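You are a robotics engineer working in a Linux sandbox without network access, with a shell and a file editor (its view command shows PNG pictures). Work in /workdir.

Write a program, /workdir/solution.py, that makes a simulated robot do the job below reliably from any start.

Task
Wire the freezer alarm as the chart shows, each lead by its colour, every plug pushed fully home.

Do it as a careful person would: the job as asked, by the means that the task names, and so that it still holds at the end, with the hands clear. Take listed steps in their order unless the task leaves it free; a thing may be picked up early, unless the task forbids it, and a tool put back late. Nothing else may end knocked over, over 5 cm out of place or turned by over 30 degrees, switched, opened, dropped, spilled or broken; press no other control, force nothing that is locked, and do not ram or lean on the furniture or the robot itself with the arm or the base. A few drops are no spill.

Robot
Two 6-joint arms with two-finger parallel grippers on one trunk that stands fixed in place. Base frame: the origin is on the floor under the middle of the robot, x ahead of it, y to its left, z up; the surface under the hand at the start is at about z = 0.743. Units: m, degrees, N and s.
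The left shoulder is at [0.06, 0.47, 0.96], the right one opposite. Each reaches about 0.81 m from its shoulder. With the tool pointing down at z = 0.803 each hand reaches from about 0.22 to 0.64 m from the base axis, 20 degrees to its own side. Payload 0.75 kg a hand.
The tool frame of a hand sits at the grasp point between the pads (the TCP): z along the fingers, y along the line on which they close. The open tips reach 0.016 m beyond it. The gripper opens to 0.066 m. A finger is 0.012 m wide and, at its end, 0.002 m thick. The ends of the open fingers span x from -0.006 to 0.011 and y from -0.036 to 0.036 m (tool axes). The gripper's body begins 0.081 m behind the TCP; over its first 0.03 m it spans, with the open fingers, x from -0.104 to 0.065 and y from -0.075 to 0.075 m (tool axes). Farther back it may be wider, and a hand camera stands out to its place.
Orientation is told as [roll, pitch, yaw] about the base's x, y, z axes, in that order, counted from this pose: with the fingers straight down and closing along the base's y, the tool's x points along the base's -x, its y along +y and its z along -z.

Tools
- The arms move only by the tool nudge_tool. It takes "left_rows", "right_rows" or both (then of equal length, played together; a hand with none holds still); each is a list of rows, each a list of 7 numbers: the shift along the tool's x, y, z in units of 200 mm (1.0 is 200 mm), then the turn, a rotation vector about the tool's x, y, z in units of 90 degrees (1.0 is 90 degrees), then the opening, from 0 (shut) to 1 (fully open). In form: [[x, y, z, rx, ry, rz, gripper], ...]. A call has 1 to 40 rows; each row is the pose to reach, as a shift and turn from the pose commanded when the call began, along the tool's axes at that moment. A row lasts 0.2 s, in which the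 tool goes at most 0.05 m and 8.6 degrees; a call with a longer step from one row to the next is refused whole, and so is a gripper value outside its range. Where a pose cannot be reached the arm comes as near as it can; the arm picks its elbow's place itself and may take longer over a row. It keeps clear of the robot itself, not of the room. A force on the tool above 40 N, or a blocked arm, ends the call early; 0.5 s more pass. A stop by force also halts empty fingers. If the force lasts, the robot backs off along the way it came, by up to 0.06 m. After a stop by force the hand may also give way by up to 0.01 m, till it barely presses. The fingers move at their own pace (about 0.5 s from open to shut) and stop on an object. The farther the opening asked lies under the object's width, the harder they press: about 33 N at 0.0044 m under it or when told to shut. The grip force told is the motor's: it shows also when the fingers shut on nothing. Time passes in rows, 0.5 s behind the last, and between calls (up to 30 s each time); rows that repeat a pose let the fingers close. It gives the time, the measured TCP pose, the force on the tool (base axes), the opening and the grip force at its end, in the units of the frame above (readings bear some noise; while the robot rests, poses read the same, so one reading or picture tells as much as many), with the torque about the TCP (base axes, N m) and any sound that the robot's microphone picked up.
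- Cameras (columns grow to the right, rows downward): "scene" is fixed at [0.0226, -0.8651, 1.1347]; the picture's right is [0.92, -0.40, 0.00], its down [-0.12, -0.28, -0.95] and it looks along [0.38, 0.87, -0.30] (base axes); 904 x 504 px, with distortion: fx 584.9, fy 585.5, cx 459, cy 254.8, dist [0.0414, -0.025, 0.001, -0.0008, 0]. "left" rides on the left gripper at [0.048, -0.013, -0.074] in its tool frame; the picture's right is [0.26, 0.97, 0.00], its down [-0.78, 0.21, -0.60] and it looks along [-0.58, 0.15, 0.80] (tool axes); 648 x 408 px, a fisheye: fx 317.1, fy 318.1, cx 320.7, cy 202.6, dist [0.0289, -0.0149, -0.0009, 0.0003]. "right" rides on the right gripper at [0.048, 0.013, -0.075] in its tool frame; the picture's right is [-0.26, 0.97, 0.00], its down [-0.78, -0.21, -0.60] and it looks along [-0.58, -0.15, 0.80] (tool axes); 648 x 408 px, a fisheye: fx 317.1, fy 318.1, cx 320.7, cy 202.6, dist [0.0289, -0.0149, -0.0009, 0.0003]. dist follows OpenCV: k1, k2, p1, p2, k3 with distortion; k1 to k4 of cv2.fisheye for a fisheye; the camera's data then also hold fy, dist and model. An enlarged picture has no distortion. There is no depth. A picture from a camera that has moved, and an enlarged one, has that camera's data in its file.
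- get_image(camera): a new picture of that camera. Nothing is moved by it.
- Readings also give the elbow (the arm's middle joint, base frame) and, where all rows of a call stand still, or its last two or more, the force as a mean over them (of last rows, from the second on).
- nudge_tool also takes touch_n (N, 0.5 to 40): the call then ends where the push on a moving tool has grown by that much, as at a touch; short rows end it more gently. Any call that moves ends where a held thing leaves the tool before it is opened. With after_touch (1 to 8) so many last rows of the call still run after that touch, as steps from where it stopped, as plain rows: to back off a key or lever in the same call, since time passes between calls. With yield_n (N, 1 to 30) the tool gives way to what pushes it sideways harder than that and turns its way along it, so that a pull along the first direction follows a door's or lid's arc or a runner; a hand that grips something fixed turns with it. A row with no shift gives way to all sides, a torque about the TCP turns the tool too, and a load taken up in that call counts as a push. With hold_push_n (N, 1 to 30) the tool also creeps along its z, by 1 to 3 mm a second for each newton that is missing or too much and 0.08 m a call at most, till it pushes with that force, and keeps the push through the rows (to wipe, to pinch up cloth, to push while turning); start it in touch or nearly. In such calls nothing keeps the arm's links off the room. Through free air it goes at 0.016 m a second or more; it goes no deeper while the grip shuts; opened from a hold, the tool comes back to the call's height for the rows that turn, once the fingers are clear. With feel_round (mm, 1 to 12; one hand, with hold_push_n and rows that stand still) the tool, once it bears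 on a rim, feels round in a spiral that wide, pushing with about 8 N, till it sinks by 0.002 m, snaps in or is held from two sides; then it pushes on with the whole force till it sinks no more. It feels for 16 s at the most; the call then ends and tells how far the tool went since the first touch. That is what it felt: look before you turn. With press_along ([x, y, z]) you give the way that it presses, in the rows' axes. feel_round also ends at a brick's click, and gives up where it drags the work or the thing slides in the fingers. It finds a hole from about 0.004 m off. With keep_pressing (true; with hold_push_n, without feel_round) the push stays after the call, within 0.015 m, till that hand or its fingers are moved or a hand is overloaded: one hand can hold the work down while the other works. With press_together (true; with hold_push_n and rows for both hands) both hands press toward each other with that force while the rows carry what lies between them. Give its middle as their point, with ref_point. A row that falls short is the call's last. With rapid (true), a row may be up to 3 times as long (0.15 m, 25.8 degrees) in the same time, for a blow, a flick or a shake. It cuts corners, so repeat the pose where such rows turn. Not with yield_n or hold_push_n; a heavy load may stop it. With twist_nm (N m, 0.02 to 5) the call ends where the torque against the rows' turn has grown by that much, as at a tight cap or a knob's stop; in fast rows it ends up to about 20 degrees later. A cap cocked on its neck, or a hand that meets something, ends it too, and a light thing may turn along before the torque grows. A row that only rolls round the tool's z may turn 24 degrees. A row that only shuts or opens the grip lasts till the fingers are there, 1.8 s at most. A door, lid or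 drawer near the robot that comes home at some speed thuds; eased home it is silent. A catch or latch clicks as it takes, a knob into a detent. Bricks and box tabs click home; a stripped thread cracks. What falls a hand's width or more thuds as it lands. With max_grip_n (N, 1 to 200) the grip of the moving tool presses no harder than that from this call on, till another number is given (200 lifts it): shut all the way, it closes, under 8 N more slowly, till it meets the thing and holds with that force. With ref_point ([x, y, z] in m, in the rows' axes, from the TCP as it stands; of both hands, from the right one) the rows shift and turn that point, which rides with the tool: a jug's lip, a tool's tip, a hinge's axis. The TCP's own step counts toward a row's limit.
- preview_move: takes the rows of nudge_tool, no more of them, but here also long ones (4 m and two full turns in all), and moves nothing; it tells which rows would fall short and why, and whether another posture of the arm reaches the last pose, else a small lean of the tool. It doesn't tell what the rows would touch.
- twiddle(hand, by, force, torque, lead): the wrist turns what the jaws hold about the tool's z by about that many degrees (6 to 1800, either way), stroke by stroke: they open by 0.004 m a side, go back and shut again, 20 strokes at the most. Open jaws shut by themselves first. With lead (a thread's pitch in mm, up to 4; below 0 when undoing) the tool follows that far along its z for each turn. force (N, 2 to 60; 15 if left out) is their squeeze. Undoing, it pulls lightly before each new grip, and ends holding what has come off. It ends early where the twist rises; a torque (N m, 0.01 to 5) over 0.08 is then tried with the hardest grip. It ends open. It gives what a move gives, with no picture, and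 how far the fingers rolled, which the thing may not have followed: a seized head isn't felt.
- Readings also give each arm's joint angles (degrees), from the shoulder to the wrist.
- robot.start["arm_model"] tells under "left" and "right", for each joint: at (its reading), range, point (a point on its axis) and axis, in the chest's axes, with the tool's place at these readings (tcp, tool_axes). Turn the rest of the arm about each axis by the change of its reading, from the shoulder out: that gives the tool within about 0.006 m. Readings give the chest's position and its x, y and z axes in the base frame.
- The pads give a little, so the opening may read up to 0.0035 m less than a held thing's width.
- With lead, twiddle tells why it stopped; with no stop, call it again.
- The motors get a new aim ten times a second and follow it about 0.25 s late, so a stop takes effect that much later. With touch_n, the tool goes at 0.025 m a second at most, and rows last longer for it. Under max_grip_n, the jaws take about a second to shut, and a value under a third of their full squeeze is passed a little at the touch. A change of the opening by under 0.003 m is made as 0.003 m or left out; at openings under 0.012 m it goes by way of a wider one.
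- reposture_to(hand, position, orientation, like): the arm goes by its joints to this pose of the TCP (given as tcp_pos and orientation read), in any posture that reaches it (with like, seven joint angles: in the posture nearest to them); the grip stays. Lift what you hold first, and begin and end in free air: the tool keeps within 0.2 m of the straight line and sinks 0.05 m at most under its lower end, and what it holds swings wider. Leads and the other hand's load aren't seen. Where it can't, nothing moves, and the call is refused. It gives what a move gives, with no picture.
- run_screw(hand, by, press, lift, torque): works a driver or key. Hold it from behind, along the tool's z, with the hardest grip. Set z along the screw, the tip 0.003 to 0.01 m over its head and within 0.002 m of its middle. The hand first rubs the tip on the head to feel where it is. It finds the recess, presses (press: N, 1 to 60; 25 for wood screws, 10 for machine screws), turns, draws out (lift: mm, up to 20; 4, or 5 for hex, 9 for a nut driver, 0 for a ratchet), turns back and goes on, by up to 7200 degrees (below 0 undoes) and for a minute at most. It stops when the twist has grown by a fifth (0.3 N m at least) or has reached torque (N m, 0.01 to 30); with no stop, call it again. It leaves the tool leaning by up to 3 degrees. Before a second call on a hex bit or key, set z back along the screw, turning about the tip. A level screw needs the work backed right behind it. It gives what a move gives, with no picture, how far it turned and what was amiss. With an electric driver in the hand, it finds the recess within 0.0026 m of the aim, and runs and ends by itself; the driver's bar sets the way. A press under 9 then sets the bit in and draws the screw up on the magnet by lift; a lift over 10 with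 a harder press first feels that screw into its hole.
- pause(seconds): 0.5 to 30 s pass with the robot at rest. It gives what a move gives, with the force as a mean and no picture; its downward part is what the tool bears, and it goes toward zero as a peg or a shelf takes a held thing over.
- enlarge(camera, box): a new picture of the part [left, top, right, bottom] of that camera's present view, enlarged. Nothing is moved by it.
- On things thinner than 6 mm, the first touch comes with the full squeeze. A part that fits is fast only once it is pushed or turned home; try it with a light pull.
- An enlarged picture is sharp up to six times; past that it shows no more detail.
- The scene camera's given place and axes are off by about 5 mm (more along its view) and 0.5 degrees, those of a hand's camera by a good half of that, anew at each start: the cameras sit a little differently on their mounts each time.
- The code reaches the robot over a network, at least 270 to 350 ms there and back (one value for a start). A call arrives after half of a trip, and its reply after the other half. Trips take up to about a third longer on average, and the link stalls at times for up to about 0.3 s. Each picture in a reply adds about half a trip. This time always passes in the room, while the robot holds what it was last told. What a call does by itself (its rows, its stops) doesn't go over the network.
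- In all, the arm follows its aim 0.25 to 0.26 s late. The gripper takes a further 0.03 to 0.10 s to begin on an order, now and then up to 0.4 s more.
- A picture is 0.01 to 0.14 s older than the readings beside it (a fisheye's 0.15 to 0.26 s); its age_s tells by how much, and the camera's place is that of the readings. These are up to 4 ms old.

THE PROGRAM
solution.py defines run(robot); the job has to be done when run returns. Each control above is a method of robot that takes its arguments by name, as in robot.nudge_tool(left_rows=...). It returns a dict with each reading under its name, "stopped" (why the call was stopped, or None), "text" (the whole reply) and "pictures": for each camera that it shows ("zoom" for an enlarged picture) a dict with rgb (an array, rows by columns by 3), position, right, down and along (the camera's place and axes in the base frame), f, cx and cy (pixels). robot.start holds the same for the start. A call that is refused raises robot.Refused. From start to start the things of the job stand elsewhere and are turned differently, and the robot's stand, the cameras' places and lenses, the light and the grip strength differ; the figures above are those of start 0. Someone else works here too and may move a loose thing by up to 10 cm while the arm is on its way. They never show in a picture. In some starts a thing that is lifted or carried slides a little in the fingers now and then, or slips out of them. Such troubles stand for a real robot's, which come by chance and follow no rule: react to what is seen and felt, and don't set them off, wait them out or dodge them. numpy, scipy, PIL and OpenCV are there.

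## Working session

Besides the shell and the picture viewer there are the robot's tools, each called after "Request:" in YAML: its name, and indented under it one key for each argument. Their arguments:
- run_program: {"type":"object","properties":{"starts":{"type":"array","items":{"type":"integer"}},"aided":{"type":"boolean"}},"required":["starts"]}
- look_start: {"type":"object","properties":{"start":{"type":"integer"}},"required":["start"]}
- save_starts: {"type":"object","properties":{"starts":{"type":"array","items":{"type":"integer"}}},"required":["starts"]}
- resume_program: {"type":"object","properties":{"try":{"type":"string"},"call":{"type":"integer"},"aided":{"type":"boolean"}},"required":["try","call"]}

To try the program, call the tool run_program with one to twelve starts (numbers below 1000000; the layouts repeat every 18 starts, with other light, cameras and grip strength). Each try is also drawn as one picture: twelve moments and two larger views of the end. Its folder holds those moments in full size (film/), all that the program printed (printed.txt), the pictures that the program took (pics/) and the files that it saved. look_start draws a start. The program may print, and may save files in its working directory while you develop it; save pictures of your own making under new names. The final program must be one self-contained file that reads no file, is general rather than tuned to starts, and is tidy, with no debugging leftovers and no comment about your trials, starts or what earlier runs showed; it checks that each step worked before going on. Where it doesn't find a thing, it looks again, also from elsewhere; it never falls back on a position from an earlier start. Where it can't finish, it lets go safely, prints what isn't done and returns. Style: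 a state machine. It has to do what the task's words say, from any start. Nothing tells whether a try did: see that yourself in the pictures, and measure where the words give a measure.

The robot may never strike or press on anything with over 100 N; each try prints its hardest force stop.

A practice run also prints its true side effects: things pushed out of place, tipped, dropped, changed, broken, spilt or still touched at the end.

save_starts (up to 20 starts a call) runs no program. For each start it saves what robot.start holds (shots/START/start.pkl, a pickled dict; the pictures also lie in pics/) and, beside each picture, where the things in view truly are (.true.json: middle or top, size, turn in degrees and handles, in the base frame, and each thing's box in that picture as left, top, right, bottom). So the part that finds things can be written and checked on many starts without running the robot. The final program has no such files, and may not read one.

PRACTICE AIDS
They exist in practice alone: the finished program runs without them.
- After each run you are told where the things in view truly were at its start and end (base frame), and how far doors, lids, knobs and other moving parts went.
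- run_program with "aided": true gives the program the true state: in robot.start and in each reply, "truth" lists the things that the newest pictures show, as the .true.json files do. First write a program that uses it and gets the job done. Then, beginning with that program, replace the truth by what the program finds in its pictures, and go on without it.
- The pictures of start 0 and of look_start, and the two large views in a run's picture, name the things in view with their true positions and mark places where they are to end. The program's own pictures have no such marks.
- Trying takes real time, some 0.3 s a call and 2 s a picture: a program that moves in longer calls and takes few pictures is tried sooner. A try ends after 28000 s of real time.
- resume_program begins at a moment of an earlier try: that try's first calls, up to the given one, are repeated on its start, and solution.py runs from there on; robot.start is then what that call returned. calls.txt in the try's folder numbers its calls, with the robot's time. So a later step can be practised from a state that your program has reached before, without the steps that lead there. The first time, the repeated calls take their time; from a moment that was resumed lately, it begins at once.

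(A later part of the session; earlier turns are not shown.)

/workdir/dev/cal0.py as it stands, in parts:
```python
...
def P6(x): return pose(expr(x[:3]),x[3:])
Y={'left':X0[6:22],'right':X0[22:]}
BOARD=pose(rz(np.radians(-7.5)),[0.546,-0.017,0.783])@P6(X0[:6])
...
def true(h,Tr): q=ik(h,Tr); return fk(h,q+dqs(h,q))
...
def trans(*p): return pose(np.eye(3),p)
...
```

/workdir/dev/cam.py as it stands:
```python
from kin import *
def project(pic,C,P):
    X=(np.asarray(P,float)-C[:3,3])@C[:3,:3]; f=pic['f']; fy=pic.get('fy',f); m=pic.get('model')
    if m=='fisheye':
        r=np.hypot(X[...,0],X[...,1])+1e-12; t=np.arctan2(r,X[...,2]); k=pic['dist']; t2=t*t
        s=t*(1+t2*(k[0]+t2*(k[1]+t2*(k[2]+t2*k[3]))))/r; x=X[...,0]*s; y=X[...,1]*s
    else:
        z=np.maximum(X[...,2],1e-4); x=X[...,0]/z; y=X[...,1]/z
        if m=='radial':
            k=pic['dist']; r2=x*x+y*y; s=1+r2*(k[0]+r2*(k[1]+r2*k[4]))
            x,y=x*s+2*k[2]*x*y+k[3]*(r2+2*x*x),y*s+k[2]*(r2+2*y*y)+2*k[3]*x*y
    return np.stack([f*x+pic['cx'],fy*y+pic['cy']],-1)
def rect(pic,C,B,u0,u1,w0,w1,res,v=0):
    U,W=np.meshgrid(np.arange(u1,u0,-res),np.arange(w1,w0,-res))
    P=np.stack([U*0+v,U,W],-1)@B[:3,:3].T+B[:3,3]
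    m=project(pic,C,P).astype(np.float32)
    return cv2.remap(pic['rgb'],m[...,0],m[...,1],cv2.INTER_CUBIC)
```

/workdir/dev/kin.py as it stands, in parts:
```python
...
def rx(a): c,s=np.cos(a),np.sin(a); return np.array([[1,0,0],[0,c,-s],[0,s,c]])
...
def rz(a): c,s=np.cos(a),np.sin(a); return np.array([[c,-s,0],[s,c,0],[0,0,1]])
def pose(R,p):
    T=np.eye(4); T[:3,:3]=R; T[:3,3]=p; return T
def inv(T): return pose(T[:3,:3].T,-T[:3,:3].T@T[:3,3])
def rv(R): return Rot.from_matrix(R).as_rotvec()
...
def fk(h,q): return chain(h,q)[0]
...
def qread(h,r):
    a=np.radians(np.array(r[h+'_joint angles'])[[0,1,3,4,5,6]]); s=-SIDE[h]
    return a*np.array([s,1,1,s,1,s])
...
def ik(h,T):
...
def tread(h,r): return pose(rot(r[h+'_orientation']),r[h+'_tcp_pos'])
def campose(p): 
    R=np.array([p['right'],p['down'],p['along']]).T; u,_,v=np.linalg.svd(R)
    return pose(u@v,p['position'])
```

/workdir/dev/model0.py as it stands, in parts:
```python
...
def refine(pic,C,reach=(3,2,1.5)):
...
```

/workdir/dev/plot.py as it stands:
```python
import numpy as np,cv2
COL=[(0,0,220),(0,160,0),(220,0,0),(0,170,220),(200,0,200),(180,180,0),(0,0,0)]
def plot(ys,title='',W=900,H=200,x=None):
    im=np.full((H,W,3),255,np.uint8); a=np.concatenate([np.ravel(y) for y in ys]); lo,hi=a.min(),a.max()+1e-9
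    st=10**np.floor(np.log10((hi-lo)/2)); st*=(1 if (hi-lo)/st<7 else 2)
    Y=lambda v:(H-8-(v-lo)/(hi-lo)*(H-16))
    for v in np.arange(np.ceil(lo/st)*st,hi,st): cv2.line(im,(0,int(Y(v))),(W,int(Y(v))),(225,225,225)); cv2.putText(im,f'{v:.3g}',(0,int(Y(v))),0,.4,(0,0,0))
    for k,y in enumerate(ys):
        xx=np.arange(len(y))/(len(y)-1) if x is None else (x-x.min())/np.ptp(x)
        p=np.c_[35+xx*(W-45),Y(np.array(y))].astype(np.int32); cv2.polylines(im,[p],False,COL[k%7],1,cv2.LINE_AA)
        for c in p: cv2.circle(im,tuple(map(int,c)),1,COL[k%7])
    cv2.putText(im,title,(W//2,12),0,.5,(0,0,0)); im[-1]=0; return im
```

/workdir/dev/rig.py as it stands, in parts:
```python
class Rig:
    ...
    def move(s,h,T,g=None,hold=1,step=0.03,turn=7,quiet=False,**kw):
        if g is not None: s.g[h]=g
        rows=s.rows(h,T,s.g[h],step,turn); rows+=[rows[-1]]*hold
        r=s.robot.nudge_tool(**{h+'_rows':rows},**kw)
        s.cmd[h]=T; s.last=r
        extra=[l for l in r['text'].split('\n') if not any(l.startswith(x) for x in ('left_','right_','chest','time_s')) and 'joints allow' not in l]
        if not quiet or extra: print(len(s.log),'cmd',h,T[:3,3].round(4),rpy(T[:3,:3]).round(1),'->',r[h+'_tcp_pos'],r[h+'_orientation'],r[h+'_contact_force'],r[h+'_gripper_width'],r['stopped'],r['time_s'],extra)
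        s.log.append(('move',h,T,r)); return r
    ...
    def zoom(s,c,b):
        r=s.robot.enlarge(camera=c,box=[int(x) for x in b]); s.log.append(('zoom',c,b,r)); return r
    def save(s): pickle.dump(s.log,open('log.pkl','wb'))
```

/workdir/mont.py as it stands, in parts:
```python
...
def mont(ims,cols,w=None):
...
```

View /workdir/tmp/a.png

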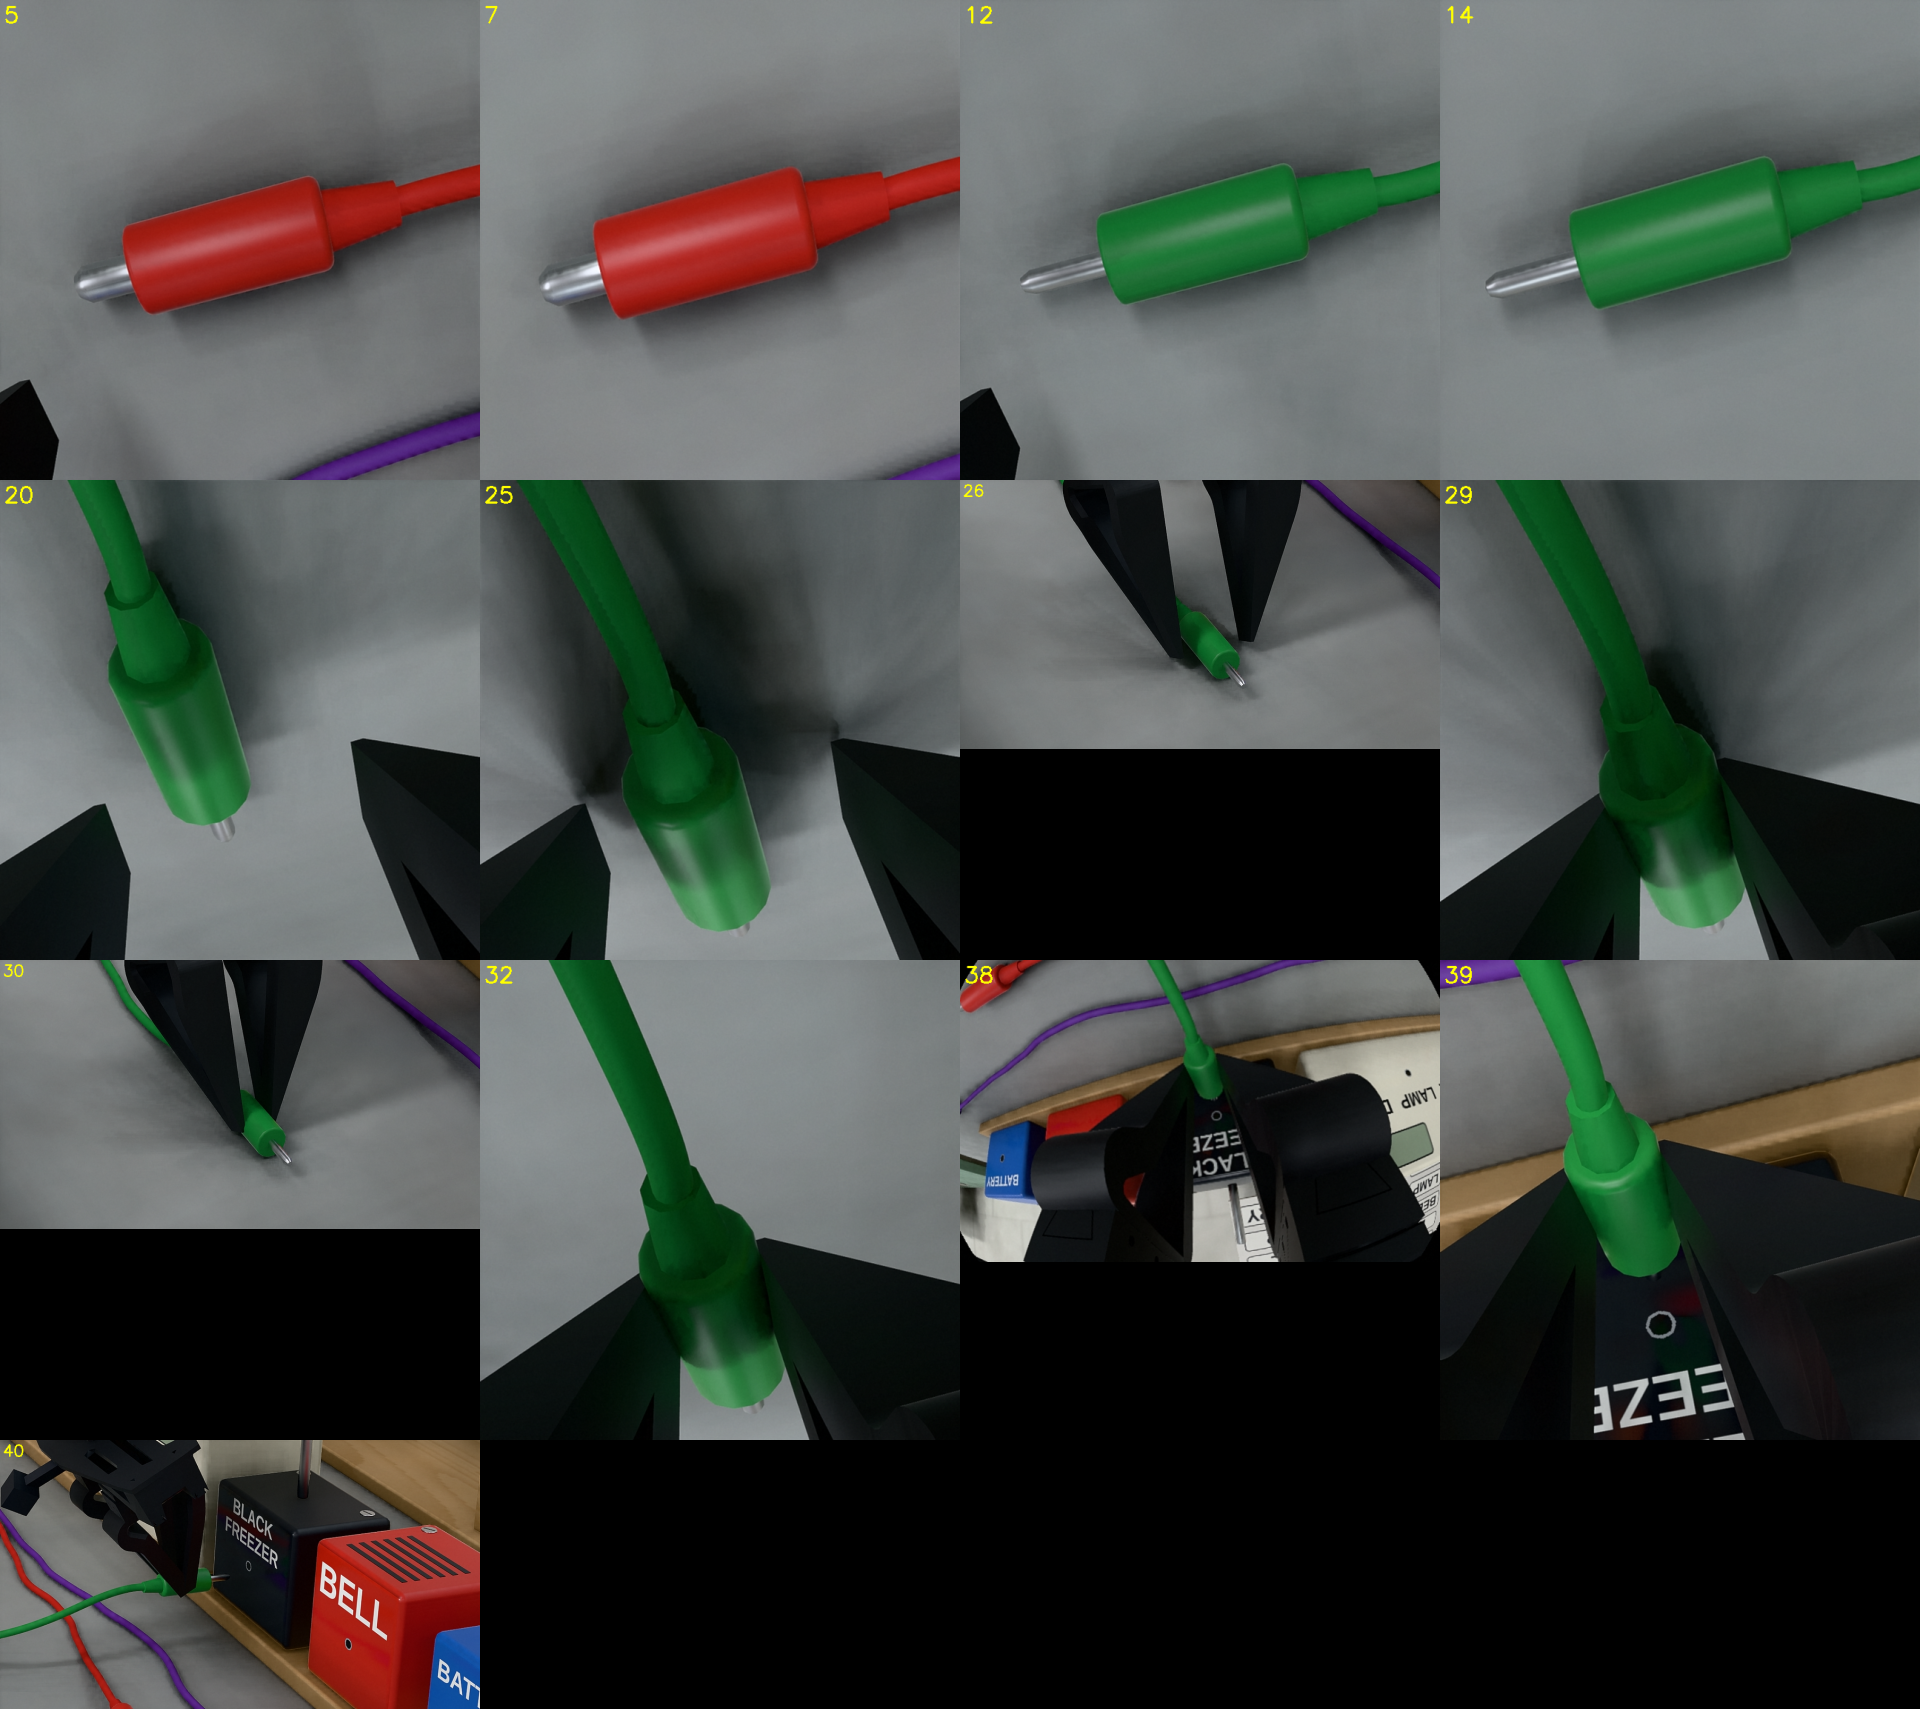

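```bash
cd /workdir/dev; cat > p2.py <<'E'
from cam import *
import sys; sys.path.insert(0,'..'); from mont import mont
from scipy.optimize import least_squares
np.set_printoptions(precision=2,suppress=True,linewidth=200)
exec(open('cal0.py').read())
L=pickle.load(open('../runs/007_start0/log.pkl','rb')); h='right'
M=inv(fk(h,qread(h,{h+'_joint angles':L[0][1]['arm_model'][h]['at']})))@campose(L[0][1]['pictures'][h])
Z=[(i,e[3]['pictures']['zoom']) for i,e in enumerate(L) if e[0]=='zoom' and e[1]==h]
print([i for i,_ in Z])
ims=[]
for k,(a,b,c,d) in ((2,(50,200,600,460)),(4,(120,100,380,500)),(7,(220,250,480,640)),(8,(140,130,350,540))):
    im=Z[k][1]['rgb'][b:d,a:c,::-1]; im=(255*(im/255.)**.7).astype(np.uint8); ims.append(cv2.resize(im,None,fx=2.5,fy=2.5,interpolation=cv2.INTER_CUBIC))
cv2.imwrite('../tmp/a.png',mont([mont(ims[1:],3),ims[0]],1))
E
python3 p2.py
```

```text
[4, 6, 10, 12, 17, 21, 24, 27, 33]
```

View /workdir/tmp/a.png

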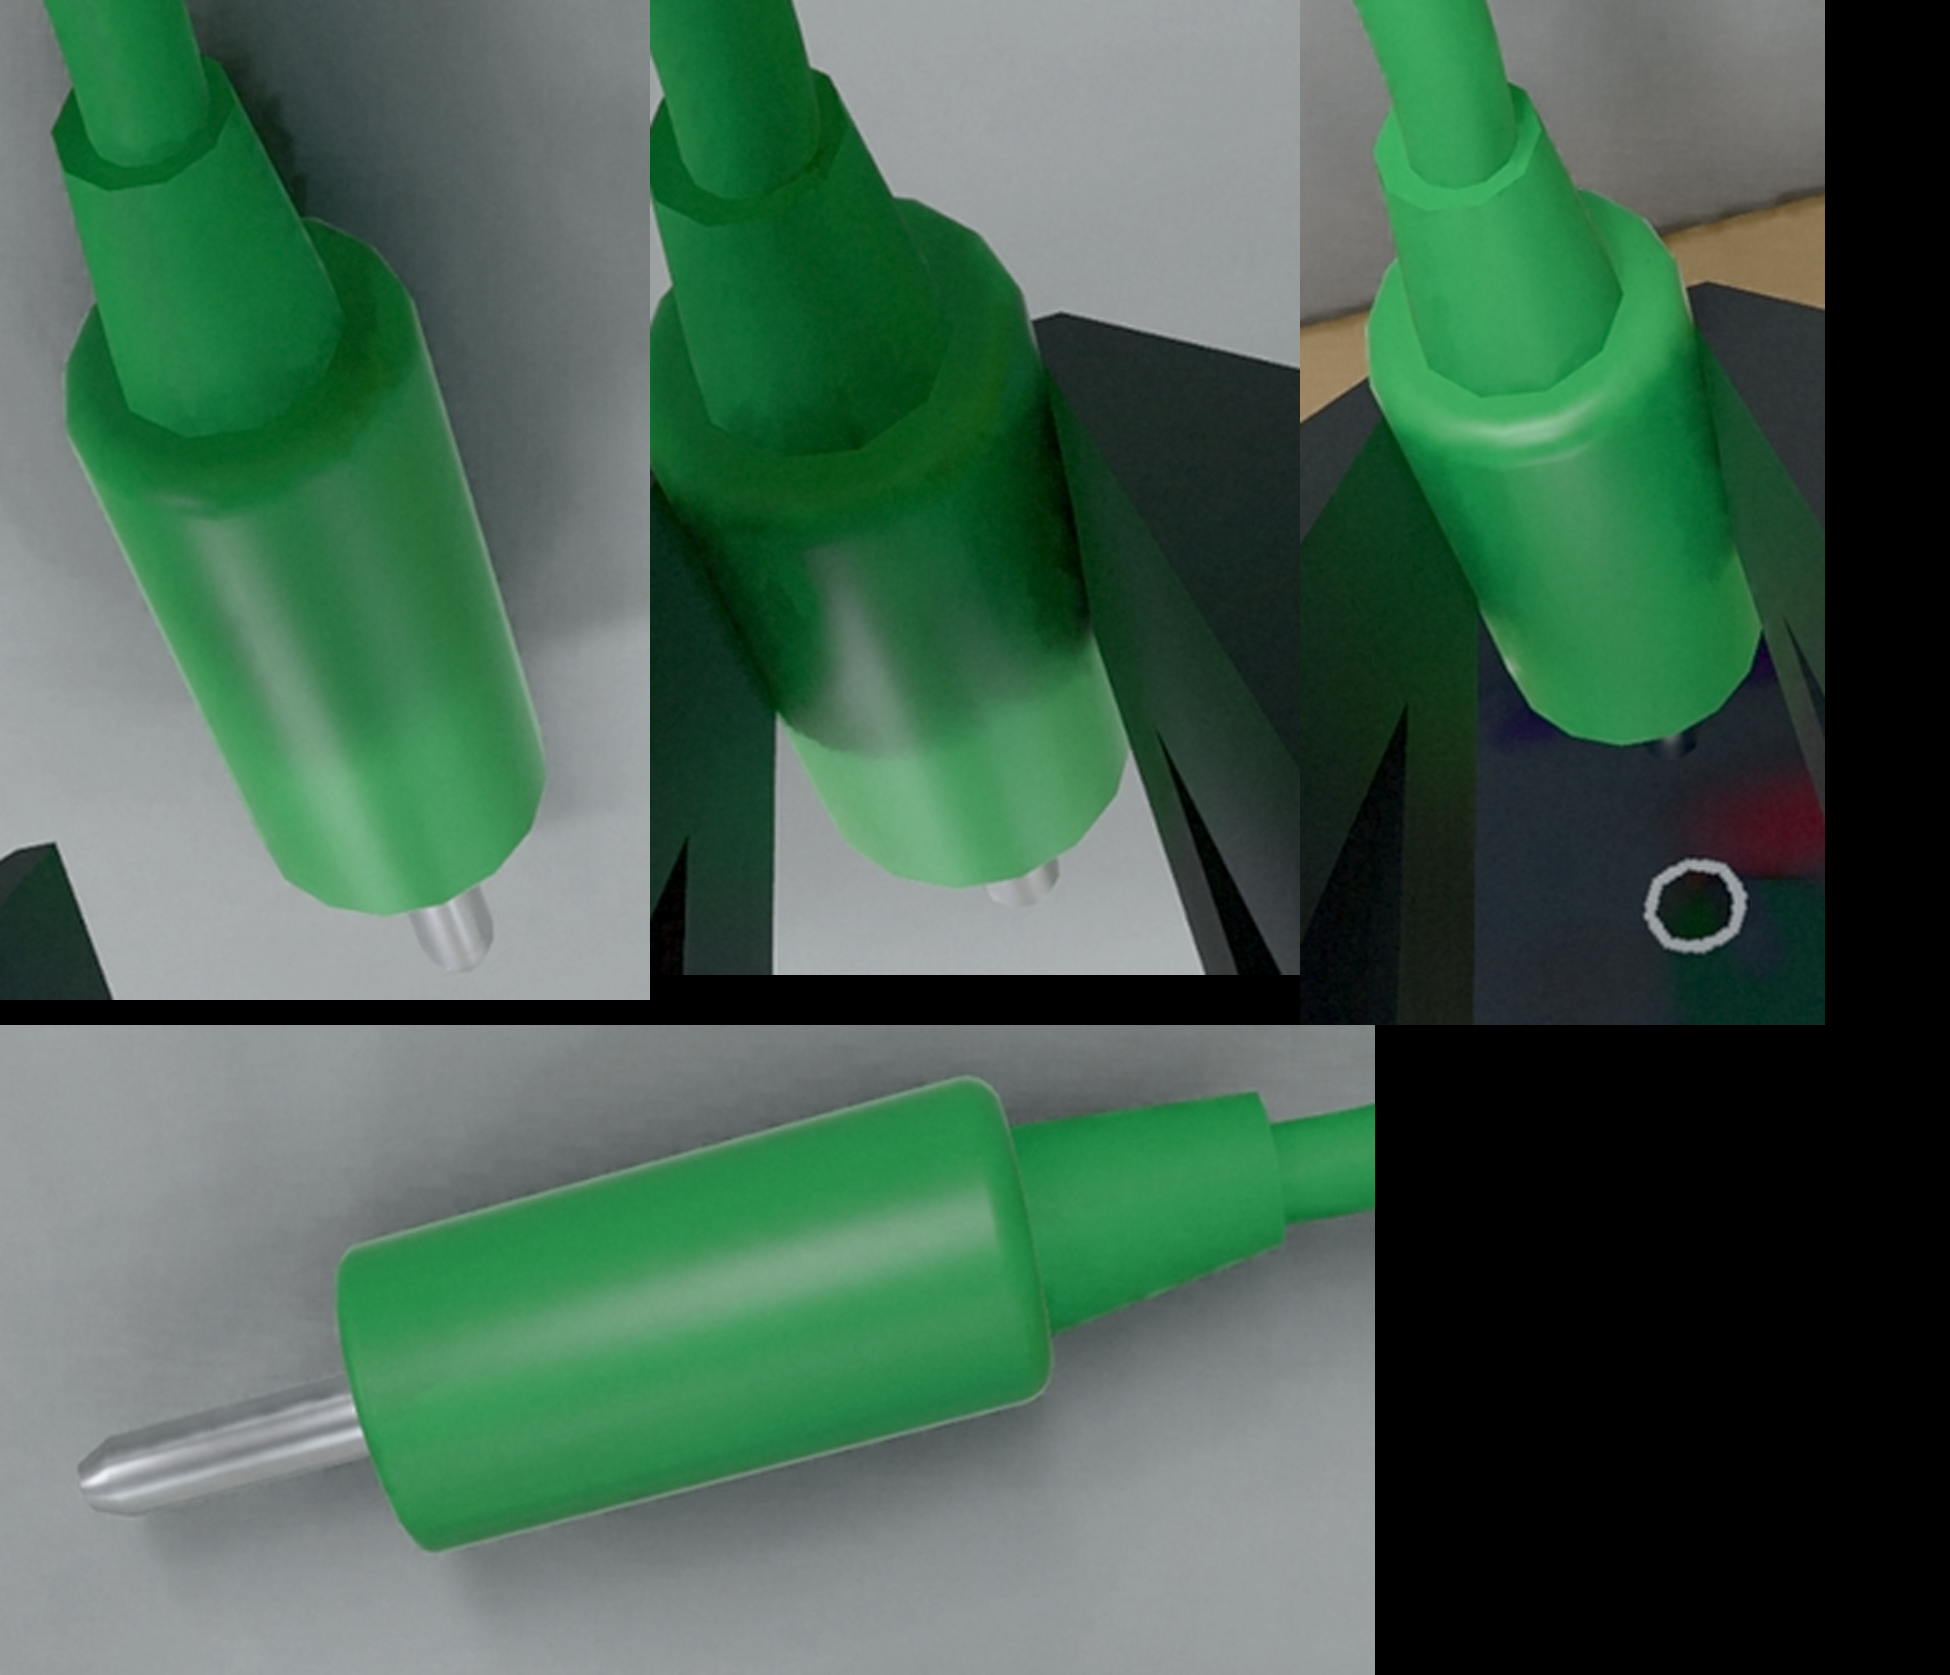

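```bash
cd /workdir/dev; cat > p3.py <<'E'
exec(open('p2.py').read().split('ims=[]')[0])
def parts(d,NB,NR):
    Lb,fr,ff,r0,r1,Lr=d[:6]; a=np.radians([0,30,60,90])
    body=[(-ff+ff*np.sin(t),6.5-ff+ff*np.cos(t)) for t in a]+[(-Lb+fr-fr*np.sin(t),6.5-fr+fr*np.cos(t)) for t in a]
    out=[]
    for rings,N in ((body,NB),([(-Lb,r0),(-Lb-Lr,r1)],NR)):
        t=np.arange(N)/N*2*np.pi
        out.append(np.vstack([np.c_[t*0+s,r*np.cos(t),r*np.sin(t)] for s,r in rings])/1000)
    return out
def hulls(p,T,V):
    out=[]
    for v in V:
        uv=project(p,np.eye(4),v@T[:3,:3].T+T[:3,3]); out.append(uv[cv2.convexHull(uv.astype(np.float32),returnPoints=False)[:,0]])
    return out
def sdist(H,q):
    e=np.roll(H,-1,0)-H; n=np.c_[e[:,1],-e[:,0]]; n/=np.linalg.norm(n,axis=1)[:,None]
    return (q@n.T-(H*n).sum(1)).max(1)
def edges(p,T,V,R):
    g=cv2.GaussianBlur(p['rgb'].astype(np.float32),(0,0),.7); Hs=hulls(p,T,V); out=[]
    t=np.arange(12)/12*2*np.pi
    ex=hulls(p,T,[np.vstack([np.c_[t*0+s,r*np.cos(t),r*np.sin(t)] for s,r in rings])/1000 for rings in ([(0,3),(14,3)],[(-38,2.4),(-50,3.5)])])
    for k,H in enumerate(Hs):
        P=[];N=[]
        for a,b in zip(H,np.roll(H,-1,0)):
            l=np.linalg.norm(b-a); n=max(1,int(l/2))
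            for s in (np.arange(n)+.5)/n: P.append(a+(b-a)*s); N.append([(b-a)[1]/l,-(b-a)[0]/l])
        P=np.array(P);N=np.array(N); m=(sdist(Hs[1-k],P)>2)&(sdist(ex[0],P)>0)&(sdist(ex[1],P)>0); P=P[m];N=N[m]
        s=np.arange(-R-1,R+1.01,.5); q=(P[:,None]+N[:,None]*s[None,:,None]).astype(np.float32)
        v=cv2.remap(g,q[...,0],q[...,1],cv2.INTER_CUBIC); c=v.max(2)-v.min(2); d=c[:,:-2]-c[:,2:]
        if R<4: d=np.linalg.norm(v[:,2:]-v[:,:-2],axis=2)
        j=d[:,1:-1].argmax(1)+1; i=np.arange(len(j)); a,b,c=d[i,j-1],d[i,j],d[i,j+1]; ok=(b>=a)&(b>=c)&(b>4); off=s[j+1]+.25*(a-c)/(a-2*b+c-1e-9)
        out.append((P+N*off[:,None])[ok])
    return out
views=[]
for k,(i,p) in enumerate(Z[:6]):
    c,yaw,o=([0.403,-0.266,0.7495],256,.014) if k<2 else ([0.334,-0.409,0.7495],266,.012)
    C=true(h,campose(p)@inv(M))@M@P6(Y[h][6:12]); views.append([p,inv(C)@pose(rz(np.radians(yaw)),c)@trans(o,0,0),C])
d=np.array([28,1.3,.7,4.2,3,10.])
def fitpose(p,T,V,E,sc):
    f=lambda x:np.concatenate([sdist(H,e) for H,e in zip(hulls(p,T@P6(x*[1,1,1,.01,.01,.01]),V),E)])
    s=least_squares(f,np.zeros(6),loss='soft_l1',f_scale=sc,diff_step=None); return T@P6(s.x*[1,1,1,.01,.01,.01]),s.cost/len(s.fun)
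for v in views:
    for R in (40,20,10,5,3):
        V=parts(d,40,40); E=edges(v[0],v[1],V,R); v[1],c=fitpose(v[0],v[1],V,E,R/5)
    v.append(E)
for NB,NR in ((12,10),(13,10),(14,10),(15,10),(16,10),(14,12),(14,8)):
    V=parts(d,NB,NR); print(NB,NR,np.array([min(fitpose(v[0],v[1]@pose(rx(a),[0,0,0]),V,v[3],.5)[1] for a in np.radians(np.arange(0,180,13))) for v in views[2:]]))
pickle.dump(views,open('../tmp/views.pkl','wb'))
E
time python3 p3.py
```

```text
[4, 6, 10, 12, 17, 21, 24, 27, 33]
12 10 [0.1  0.16 0.12 0.17]
13 10 [0.09 0.18 0.14 0.16]
14 10 [0.1  0.16 0.12 0.14]
15 10 [0.1  0.18 0.14 0.15]
16 10 [0.09 0.17 0.12 0.11]
14 12 [0.09 0.16 0.12 0.13]
14 8 [0.1  0.16 0.14 0.14]
real	0m6.758s
user	0m6.856s
sys	0m0.092s
```

```bash
cd /workdir/dev; cat > p4.py <<'E'
exec(open('p3.py').read().split('for v in views')[0])
from plot import plot
views=pickle.load(open('../tmp/views.pkl','rb')); ims=[]
for v in views[2:]:
    V=parts(d,200,200); Hs=hulls(v[0],v[1],V)
    for k in (0,1):
        e=v[3][k]; a=np.arctan2(*(e-Hs[k].mean(0)).T); e=e[np.argsort(a)]
        ims.append(plot([np.clip(sdist(Hs[k],e),-5,5)],str(k),W=1000 if k==0 else 600))
cv2.imwrite('../tmp/a.png',np.vstack([np.hstack(ims[i:i+2]) for i in range(0,8,2)]))
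E
python3 p4.py
```

```text
[4, 6, 10, 12, 17, 21, 24, 27, 33]
```

View /workdir/tmp/a.png

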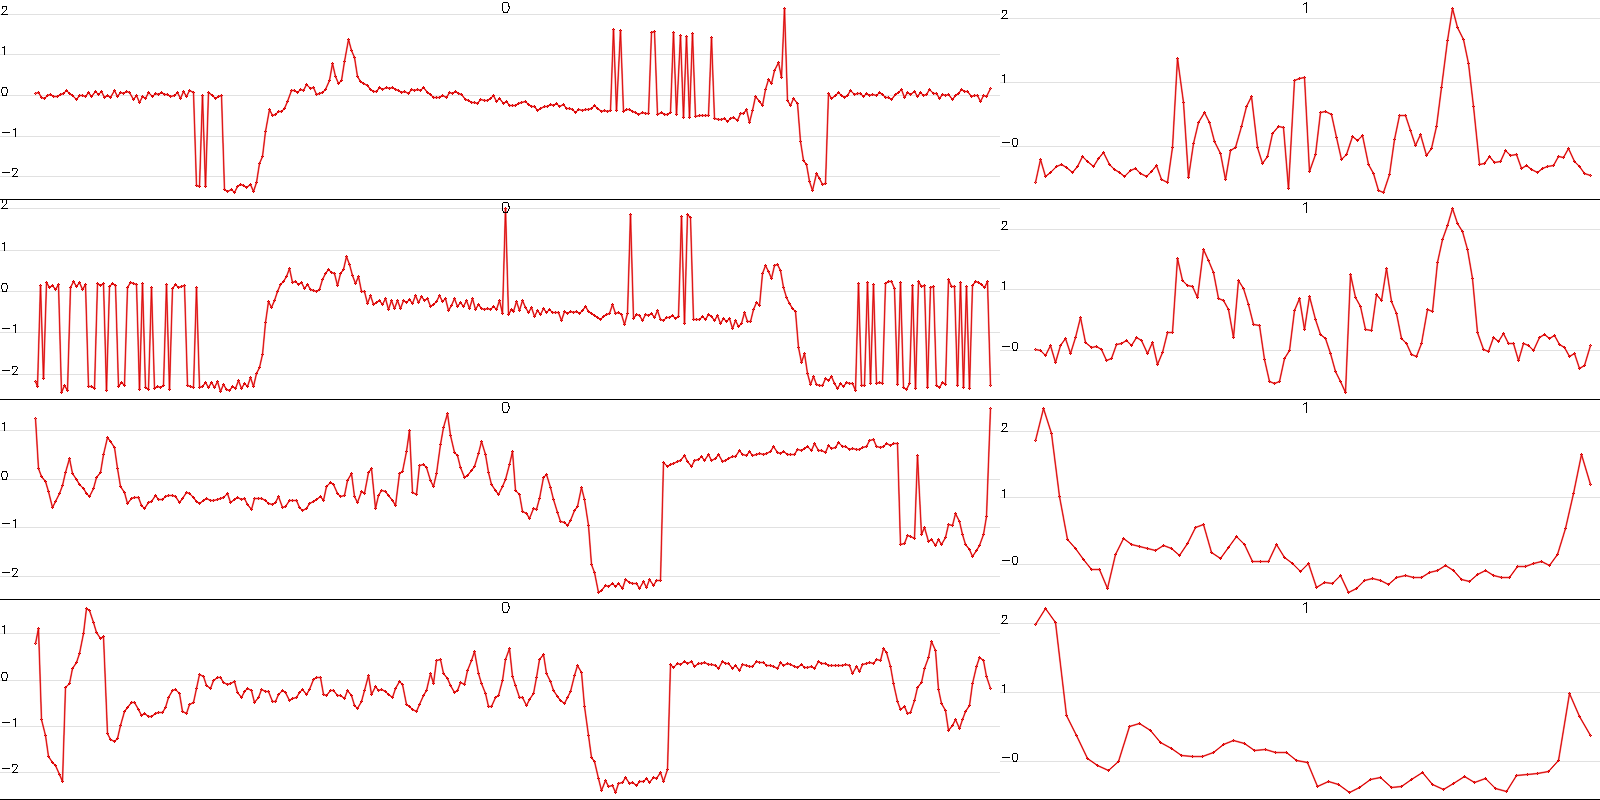

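```bash
cd /workdir/dev; cat > p5.py <<'E'
exec(open('p3.py').read().split('for v in views')[0])
from model0 import refine
views=pickle.load(open('../tmp/views.pkl','rb')); Mt=M@P6(Y[h][6:12])
for v in views: W=v[2]@v[1]; print('world',W[:3,3]*1000,np.degrees([np.arctan2(W[1,0],W[0,0]),np.arcsin(W[2,0])]))
T=views[-1][1]; ims=[]
for i,p in Z[5:]:
    for R in (20,10,5,3):
        V=parts(d,40,40); E=edges(p,T,V,R); T,c=fitpose(p,T,V,E,R/5)
    W=Mt@T; print(i,'tool',W[:3,3]*1000,np.degrees([np.arctan2(W[2,0],-W[0,0]),np.arcsin(W[1,0])]),c)
    im=p['rgb'][...,::-1].copy()
    for H in hulls(p,T,V): cv2.polylines(im,[np.int32(H*16)],True,(0,0,255),1,cv2.LINE_AA,4)
    ims.append(im)
C=inv(BOARD)@true(h,campose(p)@inv(M))@Mt; print(C[:3,3]*1000,(C@T@[.014,0,0,1])*1000)
C2,n,e=refine(p,C,(8,5,3,2,1.5)); print(C2[:3,3]*1000,np.degrees(rv(C2[:3,:3]@C[:3,:3].T)),n,e,(C2@T@[.014,0,0,1])*1000,np.degrees((C2@T)[1:3,0]))
cv2.imwrite('../tmp/a.png',mont(ims,2))
np.set_printoptions(precision=5);print(repr(W))
E
python3 p5.py
```

```text
[4, 6, 10, 12, 17, 21, 24, 27, 33]
world [ 398.09 -280.8   744.16] [-103.29   -2.31]
world [ 398.48 -280.88  743.86] [-103.56   -2.  ]
world [ 330.95 -422.24  743.6 ] [-93.88  -1.07]
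world [ 331.05 -422.38  743.48] [-94.02  -0.91]
world [ 330.7  -425.58  744.05] [-94.18   0.06]
world [ 330.96 -425.02  744.22] [-94.35  -0.31]
21 tool [-10.81  -0.87  24.52] [30.43 -0.56] 0.15281913389945825
24 tool [-11.04   1.17  24.8 ] [30.39  0.01] 0.23468582776506344
27 tool [-11.14   1.13  24.95] [30.23  0.02] 0.22042044980400405
33 tool [-11.52   0.88  25.32] [29.52 -0.48] 0.2305878348223784
[-126.13 -169.48   50.96] [  -9.53 -179.18   -5.37 1000.  ]
[-127.07 -171.96   49.94] [ 0.36 -0.46  1.11] 198 0.2206271954050391 [  -9.86 -179.04   -5.51 1000.  ] [0.54 0.83]
array([[-0.87011, -0.10401, -0.48175, -0.01152],
       [-0.00832,  0.98044, -0.19665,  0.00088],
       [ 0.49278, -0.16709, -0.85396,  0.02532],
       [ 0.     ,  0.     ,  0.     ,  1.     ]])
```

View /workdir/tmp/a.png

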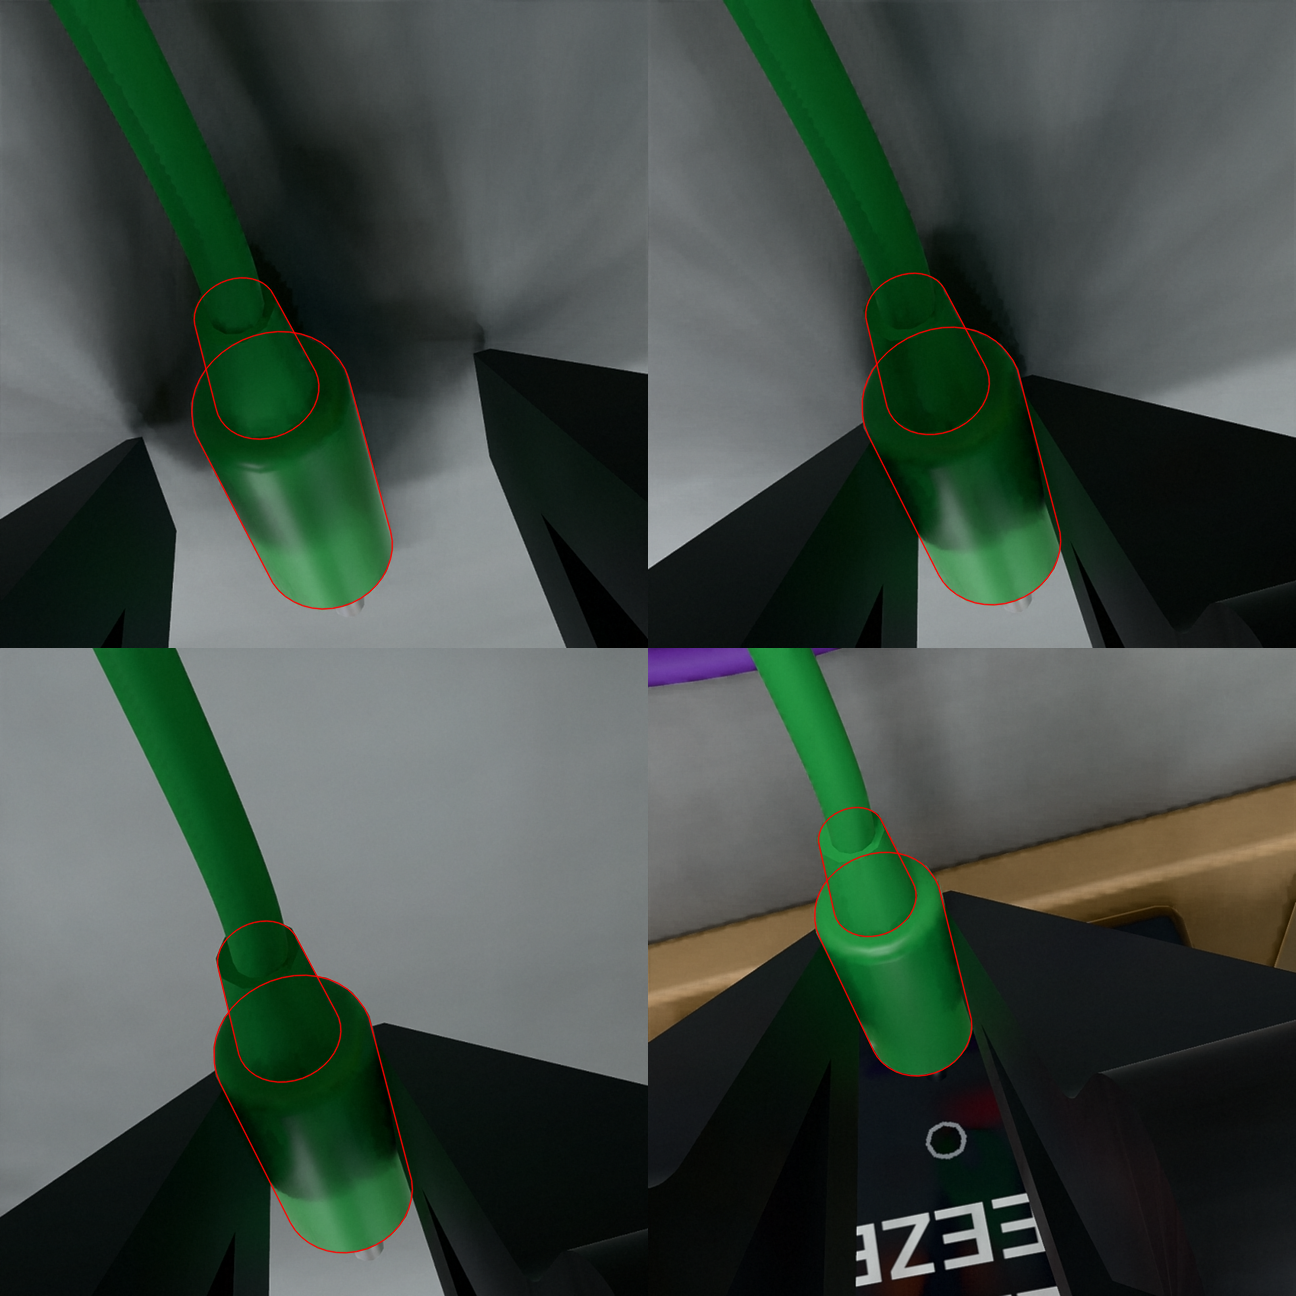

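```bash
cd /workdir/dev; cat > p6.py <<'E'
exec(open('p3.py').read().split('for v in views')[0])
Mt=M@P6(Y[h][6:12]); print(M, Y[h][6:12])
p=dict(Z)[17]; im=p['rgb'][...,::-1]; im=(255*(im/255.)**.5).astype(np.uint8)
A=cv2.resize(im[410:560,90:240],None,fx=6,fy=6,interpolation=cv2.INTER_CUBIC);B=cv2.resize(im[330:480,430:580],None,fx=6,fy=6,interpolation=cv2.INTER_CUBIC)
cv2.imwrite('../tmp/a.png',np.hstack([A,B])); print(L[16][3]['right_gripper_width'],p['f'])
g=cv2.cvtColor(p['rgb'],cv2.COLOR_RGB2GRAY)
c=cv2.cornerSubPix(g,np.float32([[142,437],[474,353],[176,530],[490,456]]),(5,5),(-1,-1),(3,30,.01)); print(c)
for Mx in (M,Mt):
  for a,b in (c[:2],c[2:]):
    ra,rb=[Mx[:3,:3]@[(u-p['cx'])/p['f'],(v-p['cy'])/p['f'],1] for u,v in (a,b)]
    t=np.linalg.lstsq(np.c_[-ra,rb],[0,.0299,0],rcond=None)[0]; print((Mx[:3,3]+ra*t[0])*1000,(Mx[:3,3]+rb*t[1])*1000)
E
python3 p6.py
```

```text
[4, 6, 10, 12, 17, 21, 24, 27, 33]
[[-0.26 -0.78 -0.58  0.05]
 [ 0.97 -0.21 -0.15  0.01]
 [ 0.   -0.6   0.8  -0.07]
 [ 0.    0.    0.    1.  ]] [-0.  0.  0. -0. -0. -0.]
0.0299 1148.4
[[141.43 436.32]
 [472.69 353.42]
 [176.13 530.19]
 [489.24 456.7 ]]
[  7.6  -11.66  19.94] [ 7.65 18.24 19.96]
[ -2.62 -11.77  20.33] [-2.59 18.13 20.34]
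[  8.36 -13.66  19.38] [ 8.41 16.24 19.4 ]
[ -1.86 -13.76  19.74] [-1.84 16.14 19.75]
```

View /workdir/tmp/a.png

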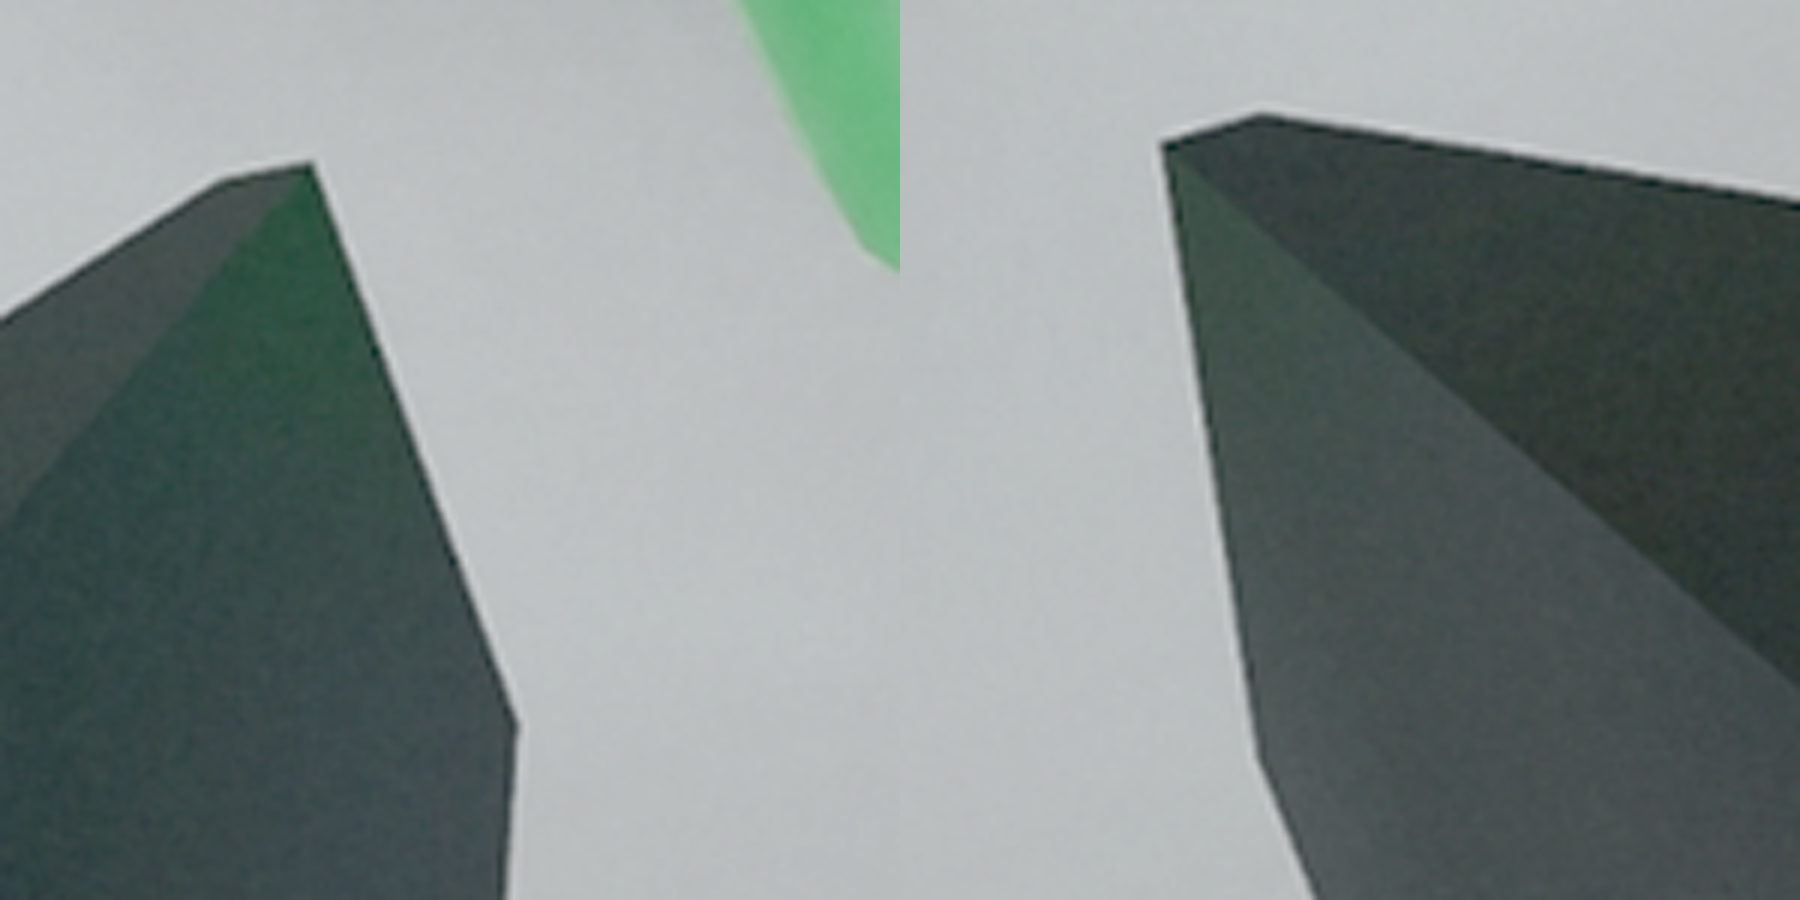

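```bash
cd /workdir/dev; python3 - <<'E'
exec(open('p5.py').read())
np.set_printoptions(precision=8)
src=open('p3.py').read(); src=src[src.index('def parts'):src.index('views=[]')]+src[src.index('d=np.array'):src.index('for v in views')]
open('insbase.py','w').write('from scipy.optimize import least_squares\nnp.set_printoptions(precision=2,suppress=True,linewidth=220)\n'+src+f'''
h='right'; M=np.{M!r}; Mt=M@P6(Y[h][6:12]); TP=np.{T!r}
CMD=np.array([[-0.85372662,  0.16432594,  0.49411319,  0.47288303],[ 0.1649647 ,  0.98537566, -0.04267852, -0.19056284],[-0.4939003 ,  0.04507544, -0.86834941,  0.79185312],[0,0,0,1]])
CORR=np.eye(4)
def look(g):
    global TP,CORR
    p=g.zoom(h,[250,70,470,290])['pictures']['zoom']
    for R in (20,10,5,3):
        V=parts(d,40,40); E=edges(p,TP,V,R); TP,c=fitpose(p,TP,V,E,R/5)
    C=inv(BOARD)@true(h,campose(p)@inv(M))@Mt; C2,n,e=refine(p,CORR@C,(8,5,3,2,1.5)); pred=(CORR@C@TP@[.014,0,0,1])[:3]*1000+[0,180,0]; CORR=C2@inv(C)
    tip=(C2@TP@[.014,0,0,1])[:3]*1000+[0,180,0]; W=Mt@TP
    print('  LOOK tip',tip,'pred',pred,'dir',np.degrees((C2@TP)[1:3,0]),'inhand',W[:3,3]*1000,np.degrees([np.arctan2(W[2,0],-W[0,0]),np.arcsin(W[1,0])]),n,round(e,2))
    return tip
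def tipnow(g):
    C=CORR@inv(BOARD)@true(h,tread(h,g.last))@Mt@TP; return (C@[.014,0,0,1])[:3]*1000+[0,180,0],np.degrees(C[1:3,0])
def show(g,tag=''):
    r=g.last; print(len(g.log)-1,tag,'tip',*tipnow(g),'lag',np.degrees(ik(h,g.cmd[h])-ik(h,tread(h,r))),'F',BOARD[:3,:3].T@r[h+'_contact_force'],r[h+'_gripper_width'])
def shift(g,v,tag='',**kw):
    g.move(h,trans(*(BOARD[:3,:3]@v/1000))@g.cmd[h],quiet=True,**kw); show(g,tag)
def begin(robot):
    g=Rig(robot); g.cmd[h]=CMD; g.g[h]=0.0; return g
''')
E
cat > e7.py <<'E'
def run(robot):
    g=begin(robot); tip=look(g)
    shift(g,[-15,0,0]-tip); shift(g,[5,0,0])
    for k in range(4):
        t=tipnow(g)[0]; shift(g,[max(0,min(3,-2.5-t[0])),-t[1],-t[2]])
        if k==1: look(g)
    look(g)
    for k in range(14):
        shift(g,[2,0,0],step=.001)
        if k%2==1: look(g)
    g.zoom('scene',[540,280,630,340])
    g.save()
E
cat > mk.sh <<'E'
(cat kin.py; tail -n +2 cam.py; cat font.py; tail -n +2 model0.py; cat rig.py cal0.py insbase.py $1) > ../solution.py
E
sh mk.sh e7.py
```

```text
[4, 6, 10, 12, 17, 21, 24, 27, 33]
world [ 398.09 -280.8   744.16] [-103.29   -2.31]
world [ 398.48 -280.88  743.86] [-103.56   -2.  ]
world [ 330.95 -422.24  743.6 ] [-93.88  -1.07]
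world [ 331.05 -422.38  743.48] [-94.02  -0.91]
world [ 330.7  -425.58  744.05] [-94.18   0.06]
world [ 330.96 -425.02  744.22] [-94.35  -0.31]
21 tool [-10.81  -0.87  24.52] [30.43 -0.56] 0.15281913389945825
24 tool [-11.04   1.17  24.8 ] [30.39  0.01] 0.23468582776506344
27 tool [-11.14   1.13  24.95] [30.23  0.02] 0.22042044980400405
33 tool [-11.52   0.88  25.32] [29.52 -0.48] 0.2305878348223784
[-126.13 -169.48   50.96] [  -9.53 -179.18   -5.37 1000.  ]
[-127.07 -171.96   49.94] [ 0.36 -0.46  1.11] 198 0.2206271954050391 [  -9.86 -179.04   -5.51 1000.  ] [0.54 0.83]
array([[-0.87011, -0.10401, -0.48175, -0.01152],
       [-0.00832,  0.98044, -0.19665,  0.00088],
       [ 0.49278, -0.16709, -0.85396,  0.02532],
       [ 0.     ,  0.     ,  0.     ,  1.     ]])
```

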